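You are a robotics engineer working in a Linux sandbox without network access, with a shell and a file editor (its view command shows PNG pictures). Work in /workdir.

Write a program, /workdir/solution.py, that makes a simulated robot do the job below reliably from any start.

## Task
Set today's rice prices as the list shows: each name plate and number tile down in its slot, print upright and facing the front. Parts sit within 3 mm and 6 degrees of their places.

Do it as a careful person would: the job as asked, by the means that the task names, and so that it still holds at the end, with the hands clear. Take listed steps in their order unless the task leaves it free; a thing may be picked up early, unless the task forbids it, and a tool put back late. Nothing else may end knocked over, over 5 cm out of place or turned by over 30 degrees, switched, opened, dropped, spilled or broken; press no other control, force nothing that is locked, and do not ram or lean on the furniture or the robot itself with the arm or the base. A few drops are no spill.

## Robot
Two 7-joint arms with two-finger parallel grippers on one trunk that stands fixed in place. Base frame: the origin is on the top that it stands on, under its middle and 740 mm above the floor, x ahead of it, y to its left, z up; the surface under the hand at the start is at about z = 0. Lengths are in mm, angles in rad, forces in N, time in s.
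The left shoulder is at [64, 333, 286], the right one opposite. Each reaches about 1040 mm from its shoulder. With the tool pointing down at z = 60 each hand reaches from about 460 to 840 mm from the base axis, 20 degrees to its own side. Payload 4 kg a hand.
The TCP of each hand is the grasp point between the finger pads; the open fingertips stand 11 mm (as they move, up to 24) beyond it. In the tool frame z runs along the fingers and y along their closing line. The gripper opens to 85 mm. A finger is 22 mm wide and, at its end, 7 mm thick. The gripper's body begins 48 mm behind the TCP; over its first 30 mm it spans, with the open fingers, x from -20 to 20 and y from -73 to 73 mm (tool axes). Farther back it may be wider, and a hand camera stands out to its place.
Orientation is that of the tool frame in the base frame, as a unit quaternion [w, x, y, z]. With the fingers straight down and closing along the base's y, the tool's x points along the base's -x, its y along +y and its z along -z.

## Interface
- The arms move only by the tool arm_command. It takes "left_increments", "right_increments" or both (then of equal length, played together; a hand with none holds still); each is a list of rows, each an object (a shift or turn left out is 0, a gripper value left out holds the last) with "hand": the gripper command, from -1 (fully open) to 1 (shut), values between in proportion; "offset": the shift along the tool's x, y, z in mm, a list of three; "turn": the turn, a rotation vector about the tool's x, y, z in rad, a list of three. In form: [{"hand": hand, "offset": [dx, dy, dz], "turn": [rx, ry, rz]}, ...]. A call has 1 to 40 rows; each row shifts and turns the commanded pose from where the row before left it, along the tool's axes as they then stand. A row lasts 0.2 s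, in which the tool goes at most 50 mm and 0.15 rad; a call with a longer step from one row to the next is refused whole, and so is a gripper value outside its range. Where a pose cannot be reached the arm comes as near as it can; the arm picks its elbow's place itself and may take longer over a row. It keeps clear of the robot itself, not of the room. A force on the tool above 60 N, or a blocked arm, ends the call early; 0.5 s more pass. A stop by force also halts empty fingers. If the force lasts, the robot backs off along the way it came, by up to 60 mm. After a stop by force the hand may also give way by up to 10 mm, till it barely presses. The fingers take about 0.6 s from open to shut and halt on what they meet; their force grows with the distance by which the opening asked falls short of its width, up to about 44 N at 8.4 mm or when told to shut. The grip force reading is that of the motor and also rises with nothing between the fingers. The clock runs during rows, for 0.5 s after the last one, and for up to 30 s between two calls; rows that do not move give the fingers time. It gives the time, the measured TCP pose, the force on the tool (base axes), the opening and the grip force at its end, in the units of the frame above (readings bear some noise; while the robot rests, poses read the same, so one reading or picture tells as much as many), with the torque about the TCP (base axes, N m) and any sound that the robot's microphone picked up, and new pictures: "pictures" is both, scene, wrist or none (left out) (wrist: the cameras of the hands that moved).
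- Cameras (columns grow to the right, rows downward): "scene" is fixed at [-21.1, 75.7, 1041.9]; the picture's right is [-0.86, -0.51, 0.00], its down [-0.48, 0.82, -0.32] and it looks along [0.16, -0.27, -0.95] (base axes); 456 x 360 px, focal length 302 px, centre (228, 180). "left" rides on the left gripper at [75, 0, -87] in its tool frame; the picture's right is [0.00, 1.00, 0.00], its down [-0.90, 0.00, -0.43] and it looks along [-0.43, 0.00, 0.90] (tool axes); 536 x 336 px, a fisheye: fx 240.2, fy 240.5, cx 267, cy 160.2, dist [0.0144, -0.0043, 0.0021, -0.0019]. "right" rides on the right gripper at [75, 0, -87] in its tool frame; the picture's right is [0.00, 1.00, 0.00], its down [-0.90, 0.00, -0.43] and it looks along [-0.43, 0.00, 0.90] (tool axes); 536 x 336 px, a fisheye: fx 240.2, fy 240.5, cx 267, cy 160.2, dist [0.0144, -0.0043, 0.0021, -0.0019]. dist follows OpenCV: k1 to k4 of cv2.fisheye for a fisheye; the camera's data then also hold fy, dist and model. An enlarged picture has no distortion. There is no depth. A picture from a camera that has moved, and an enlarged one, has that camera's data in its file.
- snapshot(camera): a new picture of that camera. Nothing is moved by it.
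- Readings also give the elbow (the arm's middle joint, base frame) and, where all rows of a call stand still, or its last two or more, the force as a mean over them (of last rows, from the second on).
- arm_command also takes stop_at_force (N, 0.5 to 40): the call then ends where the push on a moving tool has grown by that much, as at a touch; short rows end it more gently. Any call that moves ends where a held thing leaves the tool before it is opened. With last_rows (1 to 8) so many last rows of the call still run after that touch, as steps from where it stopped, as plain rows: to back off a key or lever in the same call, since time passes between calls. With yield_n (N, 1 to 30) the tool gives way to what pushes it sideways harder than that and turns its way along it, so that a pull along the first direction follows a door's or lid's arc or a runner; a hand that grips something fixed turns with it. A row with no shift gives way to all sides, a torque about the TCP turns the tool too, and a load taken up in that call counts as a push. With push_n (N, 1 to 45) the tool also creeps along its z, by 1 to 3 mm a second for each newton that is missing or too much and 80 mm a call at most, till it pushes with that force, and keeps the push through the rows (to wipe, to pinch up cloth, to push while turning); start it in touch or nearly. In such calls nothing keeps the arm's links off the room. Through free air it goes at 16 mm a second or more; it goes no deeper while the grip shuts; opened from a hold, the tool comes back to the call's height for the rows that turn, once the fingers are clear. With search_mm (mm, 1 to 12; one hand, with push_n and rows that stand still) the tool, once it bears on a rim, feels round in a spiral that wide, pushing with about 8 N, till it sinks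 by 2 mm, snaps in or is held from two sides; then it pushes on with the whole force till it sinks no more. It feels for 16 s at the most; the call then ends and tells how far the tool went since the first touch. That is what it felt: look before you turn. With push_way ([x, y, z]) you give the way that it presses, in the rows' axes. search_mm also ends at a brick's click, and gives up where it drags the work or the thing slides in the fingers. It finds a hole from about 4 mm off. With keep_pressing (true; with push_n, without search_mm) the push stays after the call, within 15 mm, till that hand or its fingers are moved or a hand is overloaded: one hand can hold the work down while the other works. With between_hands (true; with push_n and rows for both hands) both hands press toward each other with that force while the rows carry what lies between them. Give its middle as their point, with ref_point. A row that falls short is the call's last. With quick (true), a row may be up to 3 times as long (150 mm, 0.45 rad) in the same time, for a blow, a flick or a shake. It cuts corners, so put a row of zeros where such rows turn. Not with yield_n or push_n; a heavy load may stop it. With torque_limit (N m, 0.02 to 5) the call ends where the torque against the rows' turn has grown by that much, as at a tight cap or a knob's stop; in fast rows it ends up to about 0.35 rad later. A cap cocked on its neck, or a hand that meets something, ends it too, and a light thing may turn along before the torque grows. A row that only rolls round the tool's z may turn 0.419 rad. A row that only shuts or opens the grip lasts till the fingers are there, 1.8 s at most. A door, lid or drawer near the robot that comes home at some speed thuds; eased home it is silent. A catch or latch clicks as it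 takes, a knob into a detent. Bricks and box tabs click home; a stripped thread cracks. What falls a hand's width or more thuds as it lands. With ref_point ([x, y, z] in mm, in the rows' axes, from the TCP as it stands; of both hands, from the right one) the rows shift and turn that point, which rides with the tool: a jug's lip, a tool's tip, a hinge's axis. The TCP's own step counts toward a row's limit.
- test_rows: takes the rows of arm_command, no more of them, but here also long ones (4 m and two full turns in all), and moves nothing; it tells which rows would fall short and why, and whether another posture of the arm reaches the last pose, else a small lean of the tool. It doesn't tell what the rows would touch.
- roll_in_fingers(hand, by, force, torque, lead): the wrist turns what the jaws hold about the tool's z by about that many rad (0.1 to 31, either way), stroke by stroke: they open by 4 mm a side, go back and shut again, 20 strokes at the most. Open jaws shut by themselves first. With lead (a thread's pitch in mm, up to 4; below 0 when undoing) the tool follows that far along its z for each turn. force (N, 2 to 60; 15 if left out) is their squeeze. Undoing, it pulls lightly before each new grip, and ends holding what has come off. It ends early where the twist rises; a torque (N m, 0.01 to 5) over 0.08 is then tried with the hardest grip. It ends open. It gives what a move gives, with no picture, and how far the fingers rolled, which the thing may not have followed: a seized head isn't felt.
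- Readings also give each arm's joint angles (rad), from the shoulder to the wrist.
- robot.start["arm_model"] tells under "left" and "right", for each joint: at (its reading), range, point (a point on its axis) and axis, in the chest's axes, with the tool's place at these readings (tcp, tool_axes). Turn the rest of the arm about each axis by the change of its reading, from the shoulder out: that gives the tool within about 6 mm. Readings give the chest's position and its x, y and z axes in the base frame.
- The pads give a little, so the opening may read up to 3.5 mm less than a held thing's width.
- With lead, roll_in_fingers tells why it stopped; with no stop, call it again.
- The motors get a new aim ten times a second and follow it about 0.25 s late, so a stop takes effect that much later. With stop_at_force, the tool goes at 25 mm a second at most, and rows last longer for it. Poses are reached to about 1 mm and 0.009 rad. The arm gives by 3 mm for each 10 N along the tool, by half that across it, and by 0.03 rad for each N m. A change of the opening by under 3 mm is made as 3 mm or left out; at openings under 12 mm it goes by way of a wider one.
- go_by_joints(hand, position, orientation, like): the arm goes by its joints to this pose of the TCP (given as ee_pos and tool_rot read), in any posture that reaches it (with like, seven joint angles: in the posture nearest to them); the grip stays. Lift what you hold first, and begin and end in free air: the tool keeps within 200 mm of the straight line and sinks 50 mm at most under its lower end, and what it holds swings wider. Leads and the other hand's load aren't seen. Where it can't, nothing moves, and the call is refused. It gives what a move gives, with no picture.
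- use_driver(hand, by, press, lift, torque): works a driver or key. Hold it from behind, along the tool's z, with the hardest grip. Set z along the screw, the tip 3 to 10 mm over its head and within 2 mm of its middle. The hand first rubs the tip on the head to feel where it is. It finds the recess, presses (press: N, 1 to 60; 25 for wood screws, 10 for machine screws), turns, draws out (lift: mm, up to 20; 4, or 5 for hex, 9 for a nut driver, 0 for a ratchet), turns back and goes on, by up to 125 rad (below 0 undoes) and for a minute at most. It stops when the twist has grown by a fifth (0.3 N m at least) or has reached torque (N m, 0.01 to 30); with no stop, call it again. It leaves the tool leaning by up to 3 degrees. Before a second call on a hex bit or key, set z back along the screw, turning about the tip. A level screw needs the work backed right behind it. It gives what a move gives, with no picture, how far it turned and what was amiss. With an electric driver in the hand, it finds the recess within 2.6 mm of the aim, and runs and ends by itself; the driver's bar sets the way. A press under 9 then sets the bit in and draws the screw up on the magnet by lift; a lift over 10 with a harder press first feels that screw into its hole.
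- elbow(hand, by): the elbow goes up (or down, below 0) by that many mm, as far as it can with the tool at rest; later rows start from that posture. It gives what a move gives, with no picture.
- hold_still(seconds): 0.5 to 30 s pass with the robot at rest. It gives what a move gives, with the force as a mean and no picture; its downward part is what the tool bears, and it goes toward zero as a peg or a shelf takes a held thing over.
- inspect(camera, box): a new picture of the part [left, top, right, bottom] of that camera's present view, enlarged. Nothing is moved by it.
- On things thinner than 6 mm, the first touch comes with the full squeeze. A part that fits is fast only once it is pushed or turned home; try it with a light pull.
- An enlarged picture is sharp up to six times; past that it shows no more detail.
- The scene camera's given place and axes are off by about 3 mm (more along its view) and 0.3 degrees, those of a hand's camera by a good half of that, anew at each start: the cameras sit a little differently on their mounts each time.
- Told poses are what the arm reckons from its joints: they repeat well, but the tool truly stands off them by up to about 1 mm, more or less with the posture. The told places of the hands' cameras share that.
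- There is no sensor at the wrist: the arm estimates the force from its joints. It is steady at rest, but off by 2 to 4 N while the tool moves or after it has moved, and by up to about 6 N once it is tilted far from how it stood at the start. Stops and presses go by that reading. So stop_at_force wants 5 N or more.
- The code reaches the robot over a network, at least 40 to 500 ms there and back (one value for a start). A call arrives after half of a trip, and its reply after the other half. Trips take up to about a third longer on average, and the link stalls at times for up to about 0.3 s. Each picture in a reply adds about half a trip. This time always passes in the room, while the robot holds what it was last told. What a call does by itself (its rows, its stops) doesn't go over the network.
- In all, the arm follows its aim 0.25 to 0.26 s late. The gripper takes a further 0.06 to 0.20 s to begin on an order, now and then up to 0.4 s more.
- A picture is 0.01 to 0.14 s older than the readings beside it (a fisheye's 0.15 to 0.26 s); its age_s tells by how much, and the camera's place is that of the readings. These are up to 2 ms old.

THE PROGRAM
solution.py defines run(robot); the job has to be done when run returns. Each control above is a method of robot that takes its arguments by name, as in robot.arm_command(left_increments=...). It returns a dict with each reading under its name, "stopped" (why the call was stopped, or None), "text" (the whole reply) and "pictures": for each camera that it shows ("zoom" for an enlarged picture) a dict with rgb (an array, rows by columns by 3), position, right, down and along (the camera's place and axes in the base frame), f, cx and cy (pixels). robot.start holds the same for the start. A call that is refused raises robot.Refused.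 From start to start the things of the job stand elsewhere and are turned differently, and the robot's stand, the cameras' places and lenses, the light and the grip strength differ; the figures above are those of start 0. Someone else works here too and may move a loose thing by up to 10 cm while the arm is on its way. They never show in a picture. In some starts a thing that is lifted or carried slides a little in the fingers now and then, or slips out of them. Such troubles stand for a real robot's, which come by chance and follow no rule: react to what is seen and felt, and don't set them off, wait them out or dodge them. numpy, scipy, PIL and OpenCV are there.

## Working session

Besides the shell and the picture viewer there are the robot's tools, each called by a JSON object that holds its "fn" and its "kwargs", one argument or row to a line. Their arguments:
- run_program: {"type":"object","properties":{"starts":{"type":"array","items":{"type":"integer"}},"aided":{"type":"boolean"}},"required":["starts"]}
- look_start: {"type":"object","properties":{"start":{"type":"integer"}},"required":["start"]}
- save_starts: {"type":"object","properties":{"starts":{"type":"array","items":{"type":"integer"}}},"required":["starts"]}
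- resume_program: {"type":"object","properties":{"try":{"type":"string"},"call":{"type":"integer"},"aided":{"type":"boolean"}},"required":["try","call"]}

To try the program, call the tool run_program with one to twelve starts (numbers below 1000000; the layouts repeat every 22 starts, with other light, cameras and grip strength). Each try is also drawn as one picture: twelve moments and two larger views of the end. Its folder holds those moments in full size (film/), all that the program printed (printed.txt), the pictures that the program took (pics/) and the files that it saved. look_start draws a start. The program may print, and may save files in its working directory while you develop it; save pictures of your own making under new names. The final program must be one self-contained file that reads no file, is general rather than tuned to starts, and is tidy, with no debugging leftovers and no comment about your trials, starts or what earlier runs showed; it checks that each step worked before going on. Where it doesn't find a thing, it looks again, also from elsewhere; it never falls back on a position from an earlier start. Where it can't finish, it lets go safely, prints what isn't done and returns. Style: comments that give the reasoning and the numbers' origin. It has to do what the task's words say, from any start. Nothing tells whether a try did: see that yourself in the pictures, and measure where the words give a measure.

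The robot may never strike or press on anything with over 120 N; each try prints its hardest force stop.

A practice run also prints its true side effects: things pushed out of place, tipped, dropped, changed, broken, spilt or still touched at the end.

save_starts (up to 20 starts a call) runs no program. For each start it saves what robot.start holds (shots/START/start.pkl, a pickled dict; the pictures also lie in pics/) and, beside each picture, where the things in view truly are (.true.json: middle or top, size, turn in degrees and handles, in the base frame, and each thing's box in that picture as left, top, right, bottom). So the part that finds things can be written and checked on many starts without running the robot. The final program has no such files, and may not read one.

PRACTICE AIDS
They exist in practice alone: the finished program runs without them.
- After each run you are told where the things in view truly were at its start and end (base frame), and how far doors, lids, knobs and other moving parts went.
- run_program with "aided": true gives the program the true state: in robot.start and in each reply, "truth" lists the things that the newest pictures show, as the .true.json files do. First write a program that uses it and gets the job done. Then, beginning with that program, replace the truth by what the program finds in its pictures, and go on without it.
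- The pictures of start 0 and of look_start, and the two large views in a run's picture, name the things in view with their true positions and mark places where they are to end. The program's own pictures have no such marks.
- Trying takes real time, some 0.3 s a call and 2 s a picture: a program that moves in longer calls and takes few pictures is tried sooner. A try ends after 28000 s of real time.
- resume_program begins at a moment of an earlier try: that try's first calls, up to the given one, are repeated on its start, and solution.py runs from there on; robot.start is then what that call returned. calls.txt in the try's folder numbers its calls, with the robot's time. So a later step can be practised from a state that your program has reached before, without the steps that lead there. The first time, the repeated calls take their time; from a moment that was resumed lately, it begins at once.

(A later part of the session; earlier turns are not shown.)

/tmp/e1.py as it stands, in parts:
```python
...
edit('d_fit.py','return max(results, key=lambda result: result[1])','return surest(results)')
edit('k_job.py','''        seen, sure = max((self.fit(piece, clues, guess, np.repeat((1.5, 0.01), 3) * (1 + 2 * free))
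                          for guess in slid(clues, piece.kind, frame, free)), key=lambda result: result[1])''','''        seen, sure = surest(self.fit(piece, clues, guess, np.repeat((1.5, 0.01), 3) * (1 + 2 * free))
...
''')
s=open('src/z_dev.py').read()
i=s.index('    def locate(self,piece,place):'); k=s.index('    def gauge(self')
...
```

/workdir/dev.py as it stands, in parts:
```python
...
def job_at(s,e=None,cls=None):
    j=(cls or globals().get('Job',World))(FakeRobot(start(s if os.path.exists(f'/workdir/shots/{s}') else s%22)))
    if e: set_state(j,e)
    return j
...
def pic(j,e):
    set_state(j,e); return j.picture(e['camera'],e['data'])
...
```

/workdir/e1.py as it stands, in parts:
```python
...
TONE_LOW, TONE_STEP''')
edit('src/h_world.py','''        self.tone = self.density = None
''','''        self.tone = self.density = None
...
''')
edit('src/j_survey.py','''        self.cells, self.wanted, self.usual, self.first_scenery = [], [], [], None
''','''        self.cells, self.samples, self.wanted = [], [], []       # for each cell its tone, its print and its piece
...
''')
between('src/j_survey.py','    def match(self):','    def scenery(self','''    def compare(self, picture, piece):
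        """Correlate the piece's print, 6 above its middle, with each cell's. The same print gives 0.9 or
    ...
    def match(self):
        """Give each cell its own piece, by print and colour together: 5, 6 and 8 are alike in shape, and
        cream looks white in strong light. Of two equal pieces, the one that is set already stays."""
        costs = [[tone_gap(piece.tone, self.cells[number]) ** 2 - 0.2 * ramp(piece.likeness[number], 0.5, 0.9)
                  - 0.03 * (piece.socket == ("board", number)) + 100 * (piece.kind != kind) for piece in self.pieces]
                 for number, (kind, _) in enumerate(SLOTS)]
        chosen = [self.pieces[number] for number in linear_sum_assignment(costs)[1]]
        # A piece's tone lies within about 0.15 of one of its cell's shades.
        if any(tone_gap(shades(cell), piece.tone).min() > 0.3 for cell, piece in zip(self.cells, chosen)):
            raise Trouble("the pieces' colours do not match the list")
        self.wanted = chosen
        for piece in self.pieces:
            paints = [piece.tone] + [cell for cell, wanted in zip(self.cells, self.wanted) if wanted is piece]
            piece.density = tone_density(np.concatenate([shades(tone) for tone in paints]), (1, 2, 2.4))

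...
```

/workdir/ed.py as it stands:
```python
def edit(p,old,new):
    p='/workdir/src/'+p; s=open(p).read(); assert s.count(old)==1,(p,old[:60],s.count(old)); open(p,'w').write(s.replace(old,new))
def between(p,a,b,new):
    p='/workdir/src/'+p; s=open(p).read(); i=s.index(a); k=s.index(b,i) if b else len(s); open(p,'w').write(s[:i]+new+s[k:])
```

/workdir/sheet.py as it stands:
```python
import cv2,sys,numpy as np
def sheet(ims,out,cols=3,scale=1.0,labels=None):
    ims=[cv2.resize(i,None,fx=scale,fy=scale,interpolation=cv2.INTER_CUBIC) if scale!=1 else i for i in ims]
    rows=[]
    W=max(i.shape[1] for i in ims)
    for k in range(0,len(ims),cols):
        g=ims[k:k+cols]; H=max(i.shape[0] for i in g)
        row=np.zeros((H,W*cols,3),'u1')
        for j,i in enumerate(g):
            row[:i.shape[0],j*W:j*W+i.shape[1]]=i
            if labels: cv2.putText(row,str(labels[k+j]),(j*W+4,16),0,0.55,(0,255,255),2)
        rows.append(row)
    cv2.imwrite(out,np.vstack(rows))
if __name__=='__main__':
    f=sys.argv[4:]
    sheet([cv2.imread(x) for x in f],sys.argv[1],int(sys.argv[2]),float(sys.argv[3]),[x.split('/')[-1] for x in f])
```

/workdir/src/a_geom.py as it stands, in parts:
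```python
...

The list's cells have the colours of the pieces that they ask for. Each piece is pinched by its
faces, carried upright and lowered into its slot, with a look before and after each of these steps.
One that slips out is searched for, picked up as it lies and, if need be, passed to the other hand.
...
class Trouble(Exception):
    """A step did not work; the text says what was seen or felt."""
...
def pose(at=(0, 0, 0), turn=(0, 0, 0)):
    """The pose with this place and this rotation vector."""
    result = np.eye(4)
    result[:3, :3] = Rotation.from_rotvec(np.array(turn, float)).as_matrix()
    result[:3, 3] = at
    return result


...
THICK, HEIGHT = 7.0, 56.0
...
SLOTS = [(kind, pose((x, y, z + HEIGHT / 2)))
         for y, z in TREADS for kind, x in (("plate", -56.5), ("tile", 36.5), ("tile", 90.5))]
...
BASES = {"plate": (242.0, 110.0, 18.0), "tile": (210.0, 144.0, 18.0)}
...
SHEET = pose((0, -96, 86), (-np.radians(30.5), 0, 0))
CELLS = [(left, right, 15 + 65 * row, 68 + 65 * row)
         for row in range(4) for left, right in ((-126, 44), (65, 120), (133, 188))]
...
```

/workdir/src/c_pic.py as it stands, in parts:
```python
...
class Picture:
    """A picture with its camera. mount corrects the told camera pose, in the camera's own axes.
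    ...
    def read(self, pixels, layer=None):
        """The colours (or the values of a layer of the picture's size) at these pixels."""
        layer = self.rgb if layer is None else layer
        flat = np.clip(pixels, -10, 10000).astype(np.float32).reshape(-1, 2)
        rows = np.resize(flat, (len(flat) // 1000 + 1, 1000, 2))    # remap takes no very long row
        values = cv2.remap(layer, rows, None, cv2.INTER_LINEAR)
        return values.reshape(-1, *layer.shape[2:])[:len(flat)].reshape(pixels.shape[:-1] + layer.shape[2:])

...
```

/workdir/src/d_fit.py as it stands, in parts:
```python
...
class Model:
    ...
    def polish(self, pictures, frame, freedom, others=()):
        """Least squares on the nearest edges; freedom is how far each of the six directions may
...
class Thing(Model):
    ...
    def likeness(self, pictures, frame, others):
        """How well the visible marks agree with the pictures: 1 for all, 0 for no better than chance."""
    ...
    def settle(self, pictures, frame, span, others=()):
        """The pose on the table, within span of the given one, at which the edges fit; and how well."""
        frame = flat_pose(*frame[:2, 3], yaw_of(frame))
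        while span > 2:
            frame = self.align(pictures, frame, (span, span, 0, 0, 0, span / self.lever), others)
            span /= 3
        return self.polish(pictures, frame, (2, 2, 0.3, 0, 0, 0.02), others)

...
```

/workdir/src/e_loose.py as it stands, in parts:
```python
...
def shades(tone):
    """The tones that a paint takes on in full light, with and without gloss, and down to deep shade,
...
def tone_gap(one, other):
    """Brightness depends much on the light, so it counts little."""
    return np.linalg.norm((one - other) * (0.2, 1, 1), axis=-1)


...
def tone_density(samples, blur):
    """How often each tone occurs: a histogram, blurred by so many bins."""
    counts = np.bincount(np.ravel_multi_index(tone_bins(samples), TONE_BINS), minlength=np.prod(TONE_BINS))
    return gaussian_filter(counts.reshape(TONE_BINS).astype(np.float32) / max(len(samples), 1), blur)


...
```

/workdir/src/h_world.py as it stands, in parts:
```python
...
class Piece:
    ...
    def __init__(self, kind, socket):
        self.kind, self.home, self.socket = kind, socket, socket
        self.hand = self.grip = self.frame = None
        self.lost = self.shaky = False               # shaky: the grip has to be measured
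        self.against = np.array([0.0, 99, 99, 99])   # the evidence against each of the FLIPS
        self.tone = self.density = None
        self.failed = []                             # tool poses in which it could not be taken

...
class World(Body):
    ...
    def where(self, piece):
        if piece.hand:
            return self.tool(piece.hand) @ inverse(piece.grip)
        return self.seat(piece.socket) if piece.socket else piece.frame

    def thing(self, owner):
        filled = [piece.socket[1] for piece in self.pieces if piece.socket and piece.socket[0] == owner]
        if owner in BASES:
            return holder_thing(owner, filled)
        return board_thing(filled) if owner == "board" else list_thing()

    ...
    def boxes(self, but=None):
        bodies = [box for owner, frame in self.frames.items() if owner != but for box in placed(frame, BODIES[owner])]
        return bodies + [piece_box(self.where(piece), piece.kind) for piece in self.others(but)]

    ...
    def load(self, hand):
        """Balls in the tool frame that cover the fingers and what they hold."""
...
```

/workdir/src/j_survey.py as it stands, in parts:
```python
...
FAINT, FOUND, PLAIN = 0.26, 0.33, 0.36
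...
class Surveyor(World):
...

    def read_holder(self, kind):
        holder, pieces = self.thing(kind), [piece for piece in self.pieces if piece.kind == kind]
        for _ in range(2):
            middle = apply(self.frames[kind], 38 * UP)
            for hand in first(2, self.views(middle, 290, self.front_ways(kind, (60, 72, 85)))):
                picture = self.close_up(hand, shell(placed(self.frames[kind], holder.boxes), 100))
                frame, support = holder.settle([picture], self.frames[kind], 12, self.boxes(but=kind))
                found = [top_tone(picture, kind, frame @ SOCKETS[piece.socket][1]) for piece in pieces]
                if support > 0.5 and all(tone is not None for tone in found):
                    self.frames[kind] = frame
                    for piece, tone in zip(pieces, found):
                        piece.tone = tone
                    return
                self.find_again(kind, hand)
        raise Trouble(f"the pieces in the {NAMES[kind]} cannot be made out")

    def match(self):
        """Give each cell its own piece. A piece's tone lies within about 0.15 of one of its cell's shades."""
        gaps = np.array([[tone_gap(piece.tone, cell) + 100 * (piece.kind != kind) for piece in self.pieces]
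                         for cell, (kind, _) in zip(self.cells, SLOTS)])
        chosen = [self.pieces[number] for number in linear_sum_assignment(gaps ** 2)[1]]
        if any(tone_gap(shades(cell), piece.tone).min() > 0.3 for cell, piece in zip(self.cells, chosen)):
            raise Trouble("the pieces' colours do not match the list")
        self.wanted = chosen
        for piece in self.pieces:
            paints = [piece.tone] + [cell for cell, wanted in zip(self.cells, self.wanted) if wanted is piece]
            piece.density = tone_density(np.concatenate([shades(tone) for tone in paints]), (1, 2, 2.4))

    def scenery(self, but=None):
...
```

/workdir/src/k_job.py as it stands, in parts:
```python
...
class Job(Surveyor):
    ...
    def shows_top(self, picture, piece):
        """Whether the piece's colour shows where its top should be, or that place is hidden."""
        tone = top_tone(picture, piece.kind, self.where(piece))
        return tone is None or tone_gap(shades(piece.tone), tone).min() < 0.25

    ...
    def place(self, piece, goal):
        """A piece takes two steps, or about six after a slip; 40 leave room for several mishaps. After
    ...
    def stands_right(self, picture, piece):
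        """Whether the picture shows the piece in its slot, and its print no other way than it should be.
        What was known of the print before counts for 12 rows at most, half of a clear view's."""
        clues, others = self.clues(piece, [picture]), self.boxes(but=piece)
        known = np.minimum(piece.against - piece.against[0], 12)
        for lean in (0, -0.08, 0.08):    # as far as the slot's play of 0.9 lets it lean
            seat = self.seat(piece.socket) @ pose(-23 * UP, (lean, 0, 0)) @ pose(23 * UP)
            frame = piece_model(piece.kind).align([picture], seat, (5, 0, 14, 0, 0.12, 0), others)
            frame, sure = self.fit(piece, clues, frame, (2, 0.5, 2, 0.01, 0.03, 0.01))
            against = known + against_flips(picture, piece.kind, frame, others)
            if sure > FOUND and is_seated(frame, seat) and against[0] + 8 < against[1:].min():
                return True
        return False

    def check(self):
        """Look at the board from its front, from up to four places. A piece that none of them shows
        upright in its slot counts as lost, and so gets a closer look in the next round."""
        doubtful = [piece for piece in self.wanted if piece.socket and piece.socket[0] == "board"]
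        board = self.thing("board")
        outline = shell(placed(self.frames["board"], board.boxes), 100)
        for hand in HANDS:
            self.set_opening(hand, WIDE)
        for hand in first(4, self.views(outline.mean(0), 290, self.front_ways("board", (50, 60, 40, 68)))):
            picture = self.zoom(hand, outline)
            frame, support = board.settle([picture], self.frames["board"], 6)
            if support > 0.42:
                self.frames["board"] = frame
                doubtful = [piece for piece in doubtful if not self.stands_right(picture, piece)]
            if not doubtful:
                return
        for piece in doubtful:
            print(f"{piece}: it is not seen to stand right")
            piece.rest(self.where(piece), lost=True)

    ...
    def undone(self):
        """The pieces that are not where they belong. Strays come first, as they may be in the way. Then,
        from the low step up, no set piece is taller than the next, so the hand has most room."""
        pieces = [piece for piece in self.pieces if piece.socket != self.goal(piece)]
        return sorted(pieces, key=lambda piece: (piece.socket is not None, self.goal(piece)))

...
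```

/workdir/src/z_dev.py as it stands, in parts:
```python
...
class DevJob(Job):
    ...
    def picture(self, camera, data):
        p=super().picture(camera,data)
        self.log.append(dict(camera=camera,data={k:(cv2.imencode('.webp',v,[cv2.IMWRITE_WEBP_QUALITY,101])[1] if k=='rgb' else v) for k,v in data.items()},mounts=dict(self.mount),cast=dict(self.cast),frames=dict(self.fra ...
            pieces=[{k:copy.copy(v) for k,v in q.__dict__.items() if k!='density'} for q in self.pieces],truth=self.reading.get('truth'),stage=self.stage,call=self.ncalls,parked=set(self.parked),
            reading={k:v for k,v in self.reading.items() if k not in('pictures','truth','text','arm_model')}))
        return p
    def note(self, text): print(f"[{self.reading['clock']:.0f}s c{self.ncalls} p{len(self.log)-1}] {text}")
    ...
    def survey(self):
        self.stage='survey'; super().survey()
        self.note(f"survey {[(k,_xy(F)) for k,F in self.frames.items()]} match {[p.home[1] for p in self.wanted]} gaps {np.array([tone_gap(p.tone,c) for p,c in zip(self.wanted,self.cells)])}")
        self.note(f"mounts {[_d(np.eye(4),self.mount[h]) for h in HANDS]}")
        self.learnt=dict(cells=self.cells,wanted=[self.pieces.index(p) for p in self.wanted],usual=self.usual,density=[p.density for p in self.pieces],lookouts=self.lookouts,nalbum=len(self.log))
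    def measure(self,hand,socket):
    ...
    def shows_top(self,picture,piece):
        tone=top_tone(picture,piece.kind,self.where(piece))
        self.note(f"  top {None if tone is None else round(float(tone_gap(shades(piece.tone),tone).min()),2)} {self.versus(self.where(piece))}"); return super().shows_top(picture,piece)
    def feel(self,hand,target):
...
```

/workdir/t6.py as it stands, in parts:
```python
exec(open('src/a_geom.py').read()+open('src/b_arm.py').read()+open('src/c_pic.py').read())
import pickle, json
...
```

```bash
cd /workdir && sed -i "s#'src/#'#g" e1.py && PYTHONPATH=/workdir python e1.py && cat > e2.py <<'E'
from ed import *
between('j_survey.py','    def compare(self','    def match(self','''    def correlations(self, picture, piece, number):
        """How like the piece's print is to that of this cell, for each 0.5 of shift within 5 of its place,
        which is 6 above the front's middle. The same print gives 0.9 or more, and another name under 0.5."""
        front = lettering(picture, self.where(piece) @ pose((0, -THICK / 2, 6)), piece.kind, margin=5)
        return np.max([cv2.matchTemplate(front, sample, cv2.TM_CCOEFF_NORMED) for sample in self.samples[number]], 0)

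    def compare(self, picture, piece):
        """Note how like the print is to each cell's. It may be seen edge on, so the best of all views counts."""
        for number, (kind, _) in enumerate(SLOTS):
            if kind == piece.kind:
                piece.likeness[number] = max(piece.likeness[number], self.correlations(picture, piece, number).max())

''')
edit('k_job.py','''        """Whether the picture shows the piece in its slot, and its print no other way than it should be.
        What was known of the print before counts for 12 rows at most, half of a clear view's."""
''','''        """Whether the picture shows the list's print, upright, within 3 of its place. Failing that, it has to
        show the piece's edges in the slot, and its print no other way than it should be. What was known of
        the print before counts for 12 rows at most, half of a clear view's."""
        marks = self.correlations(picture, piece, piece.socket[1])
        if marks[4:-4, 4:-4].max() >= max(marks.max(), 0.85):
            return True
''')
edit('k_job.py','''        upright in its slot counts as lost, and so gets a closer look in the next round."""
''','''        upright in its slot counts as lost, and so gets a closer look in the next round. The prints are
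        read again too: pieces that were taken for each other then get their right slots as goals."""
''')
edit('k_job.py','''                self.frames["board"] = frame
                doubtful =''','''                self.frames["board"] = frame
                for piece in doubtful:
                    self.compare(picture, piece)
                self.match()
                doubtful =''')
edit('z_dev.py','''self.learnt=dict(cells=self.cells,''','''self.note(f"likeness {np.array([p.likeness[k] for k,p in enumerate(self.wanted)])}")
        self.learnt=dict(cells=self.cells,samples=self.samples,''')
E
PYTHONPATH=/workdir python e2.py && cat > t76.py <<'E'
from dev import *
S=pickle.load(open('surveys.pkl','rb'))
def P(d):
    p=Picture.__new__(Picture); p.__dict__.update(d); return p
for run,ps,fr,tn,cells,ch in S:
    if run=='022_start38': continue
    ps=[P(d) for d in ps]; j=job_at(int(run.split('start')[1])); j.frames=dict(fr); j.cells=cells
    middles = [fr['list'] @ SHEET @ pose((np.mean(cell[:2]), 0, np.mean(cell[2:]))) for cell in CELLS]
    j.samples = [[lettering(ps[0], middle, kind, scale=scale) for scale in np.arange(1.2, 1.5, 0.015)] for middle, (kind, _) in zip(middles, SLOTS)]
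    for p,t in zip(j.pieces,tn): p.tone=t; j.compare(ps[1+(p.kind=='tile')],p)
    j.match(); w1=[p.home[1] for p in j.wanted]
    d,B,so=ch[0]; pc=P(d); j.frames['board']=B; txt=''
    for p,s in zip(j.pieces,so): p.socket=s
    for p in sorted([p for p in j.pieces if p.socket and p.socket[0]=='board'],key=lambda p:p.socket):
        j.compare(pc,p); m=j.correlations(pc,p,p.socket[1]); txt+='+' if m[4:-4,4:-4].max()>=max(m.max(),.85) else '-'
    j.match()
    print(run,w1,txt,[str(p) for p in j.undone()])
E
OMP_NUM_THREADS=1 python t76.py
```

```text
012_start1 [1, 1, 3, 3, 8, 7, 0, 6, 0, 2, 2, 4] +-++++++++-+ []
014_start10 [1, 1, 3, 3, 2, 0, 0, 6, 7, 2, 8, 4] ++++++++++++ []
014_start11 [1, 1, 3, 3, 8, 7, 0, 6, 0, 2, 2, 4] ++-+++++++++ []
014_start2 [1, 1, 3, 3, 8, 7, 0, 6, 0, 2, 2, 4] ++++++++++++ []
015_start12 [1, 1, 3, 3, 2, 0, 0, 6, 7, 2, 8, 4] +++-+++++ ['plate from seat 2', 'plate from seat 1', 'plate from seat 3']
015_start15 [1, 1, 3, 3, 8, 0, 0, 6, 7, 2, 2, 4] +++++++++++ ['tile from seat 8']
015_start16 [1, 1, 3, 3, 8, 7, 0, 6, 0, 2, 2, 4] ++++++++++++ []
016_start17 [1, 1, 3, 3, 8, 0, 0, 6, 7, 2, 2, 4] +++++++++++ ['tile from seat 3']
016_start18 [1, 1, 3, 3, 8, 0, 0, 6, 7, 2, 2, 4] +-++++++++++ []
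016_start19 [1, 1, 3, 3, 8, 0, 0, 6, 7, 2, 2, 4] +++++++++++ ['plate from seat 3']
016_start24 [1, 1, 3, 3, 8, 7, 0, 6, 0, 2, 2, 4] ++++++++++++ []
016_start25 [1, 1, 3, 3, 8, 0, 0, 6, 7, 2, 2, 4] ++++++++++++ []
016_start26 [1, 1, 3, 3, 8, 7, 0, 6, 0, 2, 2, 4] +-++++++++++ []
016_start27 [1, 1, 3, 3, 8, 0, 0, 6, 7, 2, 2, 4] ++++++++++++ []
016_start28 [1, 1, 3, 3, 2, 0, 0, 6, 7, 2, 8, 4] ++++++++++++ []
016_start29 [1, 1, 3, 3, 8, 7, 0, 6, 0, 2, 2, 4] ++++++++++++ []
016_start30 [1, 1, 3, 3, 8, 7, 0, 6, 0, 2, 2, 4] ++++++++++++ []
020_start22 [1, 1, 3, 3, 8, 7, 0, 6, 0, 2, 2, 4] ++-++++++++ ['tile from seat 9']
020_start23 [1, 1, 3, 3, 8, 7, 0, 6, 0, 2, 2, 4] +-++++++++++ []
020_start33 [1, 1, 3, 3, 8, 7, 0, 6, 0, 2, 2, 4] +++++-+++++ ['tile from seat 8']
020_start34 [1, 1, 3, 3, 2, 0, 0, 6, 7, 2, 8, 4] -++-+++++++ ['tile from seat 1']
022_start22 [1, 1, 3, 3, 8, 7, 0, 6, 0, 2, 2, 4] ++++++++++++ []
022_start34 [1, 1, 3, 3, 2, 0, 0, 6, 7, 2, 8, 4] ++-+++++++ ['tile from seat 3', 'tile from seat 5']
022_start35 [1, 1, 3, 3, 2, 0, 0, 6, 7, 2, 8, 4] ---+++-+++++ []
022_start36 [1, 1, 3, 3, 8, 7, 0, 6, 0, 2, 2, 4] ++++++++++++ []
022_start37 [1, 1, 3, 3, 8, 7, 0, 6, 0, 2, 2, 4] +++++++++++ ['tile from seat 4']
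028_start34 [1, 1, 3, 3, 2, 0, 0, 6, 7, 2, 8, 4] ++++++++++++ []
028_start37 [1, 1, 3, 3, 8, 7, 0, 6, 0, 2, 2, 4] ++++++++++++ []
028_start39 [1, 1, 3, 3, 8, 7, 0, 6, 0, 2, 2, 4] +++++++++++ ['plate from seat 3']
028_start41 [1, 1, 3, 3, 8, 0, 0, 6, 7, 2, 2, 4] -+-++++++++ ['plate from seat 4']
028_start44 [1, 1, 3, 3, 8, 7, 0, 6, 0, 2, 2, 4] +++-++++++++ []
032_start40 [1, 1, 3, 3, 8, 0, 0, 6, 7, 2, 2, 4] ---+++++++++ []
032_start45 [1, 1, 3, 3, 8, 7, 0, 6, 0, 2, 2, 4] -+-+++-+++++ ['plate from seat 2', 'plate from seat 1']
032_start46 [1, 1, 3, 3, 8, 7, 0, 6, 0, 2, 2, 4] ++++++++++++ []
032_start47 [1, 1, 3, 3, 8, 0, 0, 6, 7, 2, 2, 4] ++++++++++++ []
032_start48 [1, 1, 3, 3, 8, 0, 0, 6, 7, 2, 2, 4] ++-+++++++++ []
032_start49 [1, 1, 3, 3, 8, 0, 0, 6, 7, 2, 2, 4] ++++++++++++ []
032_start50 [1, 1, 3, 3, 8, 0, 0, 6, 7, 2, 2, 4] ++++++++++++ []
032_start51 [1, 1, 3, 3, 8, 0, 0, 6, 7, 2, 2, 4] ++++++++++++ []
032_start52 [1, 1, 3, 3, 8, 7, 0, 6, 0, 2, 2, 4] ++++++++++++ []
032_start53 [1, 1, 3, 3, 8, 7, 0, 6, 0, 2, 2, 4] ++++++++++++ []
032_start54 [1, 1, 3, 3, 8, 0, 0, 6, 7, 2, 2, 4] ++++++++++++ []
032_start55 [1, 1, 3, 3, 8, 7, 0, 6, 0, 2, 2, 4] +-++++++++++ []
```

```bash
cd /workdir && cat > t77.py <<'E'
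from dev import *
import re
S=pickle.load(open('surveys.pkl','rb'))
def P(d):
    p=Picture.__new__(Picture); p.__dict__.update(d); return p
R=[]
for run,ps,fr,tn,cells,ch in S:
    if run=='022_start38': continue
    ps=[P(d) for d in ps]; j=job_at(int(run.split('start')[1])); j.frames=dict(fr)
    r=[j.thing(k).settle([p],fr[k],12,j.boxes(but=k))[1] for k,p in zip(BASES,ps[1:])]
    r.append(max(min(tone_gap(shades(c),t).min() for t,p in zip(tn,j.pieces) if p.kind==s[0]) for c,s in zip(cells,SLOTS)))
    L=pickle.load(open(f'runs/{run}/log.pkl','rb')); su=[]
    for e in L[3:9]:
        e=dict(e); d=dict(e['data']); d['rgb']=cv2.imdecode(d['rgb'],1); e['data']=d
        p=pic(j,e); b=j.thing('board'); F,_=b.settle([p],fr['board'],12); su.append(b.polish([p],F,(3,3,3,.01,.01,.01))[1])
    r.append(min(su)); R.append(r)
R=np.array(R)
print('plate',np.sort(R[:,0])); print('tile',np.sort(R[:,1])); print('gap',np.sort(R[:,2])); print('cal',np.sort(R[:,3]))
txt=''.join(open(f).read() for f in glob.glob('runs/032*/out.txt'))
print('top',np.sort([float(x) for x in re.findall(r'top ([\d.]+) ',txt)])[-20:])
for o in ('plate','tile','board'): print(o,np.sort([float(x) for x in re.findall(r"measure \('"+o+r".* support ([\d.]+)",txt)])[:20])
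E
OMP_NUM_THREADS=1 python t77.py
```

```text
plate [0.54 0.59 0.6  0.6  0.62 0.62 0.63 0.64 0.66 0.66 0.66 0.66 0.66 0.66 0.66 0.67 0.68 0.68 0.68 0.68 0.68 0.68 0.68 0.68 0.69 0.69 0.69 0.7  0.7  0.7  0.7  0.71 0.71
 0.72 0.72 0.73 0.73 0.73 0.73 0.73 0.74 0.75 0.76]
tile [0.52 0.54 0.55 0.57 0.57 0.58 0.59 0.59 0.59 0.6  0.6  0.6  0.6  0.6  0.61 0.61 0.62 0.62 0.62 0.63 0.63 0.63 0.63 0.65 0.65 0.65 0.65 0.65 0.66 0.66 0.66 0.66 0.67
 0.67 0.67 0.68 0.68 0.69 0.69 0.71 0.72 0.73 0.73]
gap [0.04 0.04 0.04 0.06 0.07 0.07 0.08 0.08 0.08 0.09 0.09 0.09 0.1  0.1  0.1  0.1  0.1  0.11 0.11 0.11 0.12 0.12 0.12 0.13 0.13 0.13 0.13 0.13 0.14 0.14 0.14 0.14 0.15
 0.15 0.15 0.15 0.15 0.15 0.16 0.16 0.16 0.18 0.23]
cal [0.   0.7  0.72 0.72 0.73 0.77 0.78 0.79 0.79 0.79 0.79 0.8  0.8  0.81 0.81 0.81 0.81 0.82 0.82 0.82 0.82 0.83 0.83 0.83 0.83 0.83 0.84 0.84 0.84 0.84 0.84 0.84 0.85
 0.85 0.85 0.85 0.85 0.85 0.87 0.87 0.87 0.88 0.89]
top [0.09 0.09 0.09 0.09 0.1  0.1  0.1  0.11 0.11 0.11 0.11 0.12 0.12 0.12 0.13 0.14 0.15 0.17 0.19 0.24]
plate [0.48 0.5  0.51 0.51 0.52 0.53 0.53 0.54 0.54 0.55 0.55 0.56 0.57 0.57 0.57 0.58 0.58 0.59 0.6  0.6 ]
tile [0.49 0.55 0.55 0.56 0.57 0.58 0.58 0.58 0.58 0.58 0.59 0.59 0.6  0.6  0.6  0.6  0.61 0.61 0.61 0.61]
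board [0.5  0.58 0.58 0.6  0.61 0.62 0.62 0.62 0.63 0.64 0.65 0.66 0.67 0.67 0.67 0.67 0.67 0.67 0.68 0.68]
```

```bash
cd /workdir && grep -E "top 0\.(1[4-9]|2)" runs/032*/out.txt | cut -c1-140; cat > e3.py <<'E'
from ed import *
edit('j_survey.py','''    def read_holder(self, kind):
        holder, pieces = self.thing(kind), [piece for piece in self.pieces if piece.kind == kind]
        for _ in range(2):
''','''    def read_holder(self, kind):
        """Each piece's tone and print. Brown on wood has weak edges, so the second round asks less of them."""
        holder, pieces = self.thing(kind), [piece for piece in self.pieces if piece.kind == kind]
        for enough in (0.5, PLAIN):
''')
edit('j_survey.py','if support > 0.5 and all(tone','if support > enough and all(tone')
edit('j_survey.py','''        # A piece's tone lies within about 0.15 of one of its cell's shades.
        if any(tone_gap(shades(cell), piece.tone).min() > 0.3 for cell, piece in zip(self.cells, chosen)):
            raise Trouble("the pieces' colours do not match the list")
''','''        for number, piece in enumerate(chosen):    # a piece's tone lies within about 0.2 of one of its cell's shades
            if tone_gap(shades(self.cells[number]), piece.tone).min() > 0.35 and piece.likeness[number] < 0.85:
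                raise Trouble(f"no piece is like cell {number + 1} of the list")
''')
edit('j_survey.py','''            piece.density = tone_density(np.concatenate([shades(tone) for tone in paints]), (1, 2, 2.4))
''','''            piece.shades = np.concatenate([shades(tone) for tone in paints])
            piece.density = tone_density(piece.shades, (1, 2, 2.4))
''')
edit('h_world.py','self.tone = self.density = None','self.tone = self.shades = self.density = None')
edit('k_job.py','tone_gap(shades(piece.tone), tone)','tone_gap(piece.shades, tone)')
edit('z_dev.py','tone_gap(shades(piece.tone),tone)','tone_gap(piece.shades,tone)')
edit('z_dev.py',"if k!='density'","if k not in('density','shades')")
edit('a_geom.py',"""The list's cells have the colours of the pieces that they ask for. Each piece is pinched by its
faces, carried upright and lowered into its slot, with a look before and after each of these steps.""","""The list's cells have the print and colour of the pieces that they ask for. Each piece is pinched by
its faces, carried upright and lowered into its slot, with a look before and after each of these steps.""")
E
PYTHONPATH=/workdir python e3.py && ./build.sh && cat src/f_body.py
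```

```text
runs/032_start45/out.txt:[125s c66 p14]   top 0.19 | true white rice plate [-0.   1.1 -0.1] tilt 0/0
runs/032_start45/out.txt:[218s c110 p20]   top 0.14 | true number two tile [-0.7  0.6 -0.2] tilt 0/0
runs/032_start46/out.txt:[142s c56 p12]   top 0.24 | true sticky rice plate [-1.5  1.2  0.8] tilt 0/0
runs/032_start52/out.txt:[266s c141 p27]   top 0.15 | true number four tile [-0.3  0.4  0.2] tilt 0/0
runs/032_start52/out.txt:[493s c269 p45]   top 0.17 | true number eight tile [-0.8 -0.1  0.2] tilt 0/0
# ---------------------------------------------------------------------------- the robot's controls
def other_hand(hand):
    return HANDS[1 - HANDS.index(hand)]


class Body:
    """The robot's moves and cameras, and its newest readings."""

    def __init__(self, robot):
        self.robot, self.reading = robot, dict(robot.start)
        self.arms = {hand: Arm(hand, robot.start) for hand in HANDS}
        self.mount, self.cast = dict.fromkeys(CAMERAS, np.eye(4)), dict.fromkeys(CAMERAS, 0.0)
        self.lens = {hand: Picture(robot.start["pictures"][hand]) for hand in HANDS}
        self.eye = {hand: inverse(self.tool(hand)) @ self.lens[hand].told for hand in HANDS}

    def call(self, control, **arguments):
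        try:
            reply = getattr(self.robot, control)(**arguments)
        except self.robot.Refused as refusal:
            raise NoWay(str(refusal)) from refusal
        self.reading.update(reply)
        return reply

    def tool(self, hand):
        turn = Rotation.from_quat(np.roll(self.reading[f"{hand}_tool_rot"], -1))
        return pose(self.reading[f"{hand}_ee_pos"], turn.as_rotvec())

    def down(self, hand):
        """The way down, in the tool's axes."""
        return (-self.tool(hand)[2, :3]).tolist()

    def joints(self, hand):
        return np.array(self.reading[f"{hand}_joint angles"], float)

    def opening(self, hand):
        return min(self.reading[f"{hand}_gripper_width"], WIDE)

    def arm_balls(self, hand, joints, tool_balls):
        middles, radii = self.arms[hand].balls(joints[None], tool_balls)
        return np.r_[np.c_[middles[0], radii], self.arms[hand].column]

    def rows(self, hand, rows, **options):
        return self.call("arm_command", **{f"{hand}_increments": rows}, **options)["stopped"]

    def glide(self, hand, *targets, speed=100.0, rest=0, **options):
        """Go straight from pose to pose, then stand for rest rows. Returns why it stopped, or None."""
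        rows, now = [], self.tool(hand)
        for target in targets:
            shift, turn = target[:3, 3] - now[:3, 3], turn_of(inverse(now) @ target)
            count = int(max(np.linalg.norm(shift) / (0.2 * speed), np.linalg.norm(turn) / 0.1)) + 1
            for k in range(count):
                axes = (now @ pose(turn=turn * k / count))[:3, :3]
                rows.append({"offset": (shift @ axes / count).tolist(), "turn": (turn / count).tolist()})
            now = target
        rows += [{}] * rest
        for begin in range(0, len(rows), 40):
            stopped = self.rows(hand, rows[begin:begin + 40], **options)
            if stopped:
                return stopped
        return None

    def reach(self, hand, *targets, within=4.0):
        """Glide through free air, and make good what the arm misses the last pose by."""
        for _ in range(3):
            stopped = self.glide(hand, *targets, rest=1)
            if stopped:
                raise Trouble(f"the {hand} hand was {stopped}")
            targets = targets[-1:]
            distance, angle = gap(self.tool(hand), targets[0])
            if distance + 50 * angle < within:    # a piece's foot is about 50 from the TCP
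                return
        if distance + 50 * angle > within + 1.5:
            raise Trouble(f"the {hand} hand stays {distance:.1f} mm and {angle:.3f} rad off its aim")

    def feel(self, hand, target):
        """Go slowly to the target or till a touch; returns how far short the tool is. 10 N is twice
        the force reading's drift and half of what it takes to slide a piece in the fingers."""
        self.glide(hand, target, speed=20, stop_at_force=10)
        return gap(self.tool(hand), target)[0]

    def set_opening(self, hand, width):
        if abs(self.opening(hand) - width) > 3:
            self.rows(hand, [{"hand": 1 - 2 * width / WIDE}, {}])

    def swing(self, hand, joints):
        """One move by the joints; returns why it stopped, or None. The control wants the tool near the
        straight line (200 aside, 50 below), so a move that bulges by half of that is made in two.
        So is one that it refuses, down to steps of 0.1 rad."""
        arm, begin = self.arms[hand], self.joints(hand)
        track = arm.chain(np.linspace(begin, joints, 13))[1][:, :3, 3]
        bulge = np.linalg.norm(track - np.linspace(track[0], track[-1], 13), axis=1).max()
        if bulge < 100 and track[:, 2].min() > track[[0, -1], 2].min() - 25:
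            target = arm.tool_at(joints)
            quaternion = np.roll(Rotation.from_matrix(target[:3, :3]).as_quat(), 1)
            try:
                return self.call("go_by_joints", hand=hand, position=target[:3, 3].tolist(),
                                 orientation=quaternion.tolist(), like=joints.tolist())["stopped"]
            except NoWay as refusal:
                if np.abs(joints - begin).max() < 0.1:
                    return f"refused: {refusal}"
        halts = [begin + part * (joints - begin) for part in (0.5, 0.35, 0.65)]
        return self.swing(hand, next(filter(is_bent, halts), halts[0])) or self.swing(hand, joints)

    def picture(self, camera, data):
        """The picture with the robot's shape, less the camera's own housing. The balls fit loosely
        in places, so they are taken 8 larger."""
        boxes = [box for hand in HANDS for box in placed(self.tool(hand), hand_boxes(self.opening(hand)))
                 if outside(np.array(data["position"]), [box]) > 10]
        balls = np.concatenate([MAST_BALLS] + [self.arm_balls(hand, self.joints(hand), WRIST_BALLS) for hand in HANDS])
        return Picture(data, self.mount[camera], self.cast[camera], boxes, balls + (0, 0, 0, 8))

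    def snapshot(self, camera):
        return self.picture(camera, self.call("snapshot", camera=camera)["pictures"][camera])

    def zoom(self, hand, points):
        """An enlarged picture of these points. It is a flat projection, which stretches badly
        beyond about 45 degrees (190 px) from the lens's axis, so the box stays within that."""
        lens = self.lens[hand]
        low, high = np.maximum(lens.centre - 190, 0), np.minimum(lens.centre + 190, lens.size)
        pixels = np.clip(lens.project(points, self.tool(hand) @ self.eye[hand] @ self.mount[hand]), low, high)
        middle = (pixels.min(0) + pixels.max(0)) / 2
        half = np.maximum(pixels.max(0) - middle + 4, 45)    # 45 makes it six times as large
        box = np.r_[np.maximum(middle - half, 0), np.minimum(middle + half, lens.size)].astype(int).tolist()
        return self.picture(hand, self.call("inspect", camera=hand, box=box)["pictures"]["zoom"])
```

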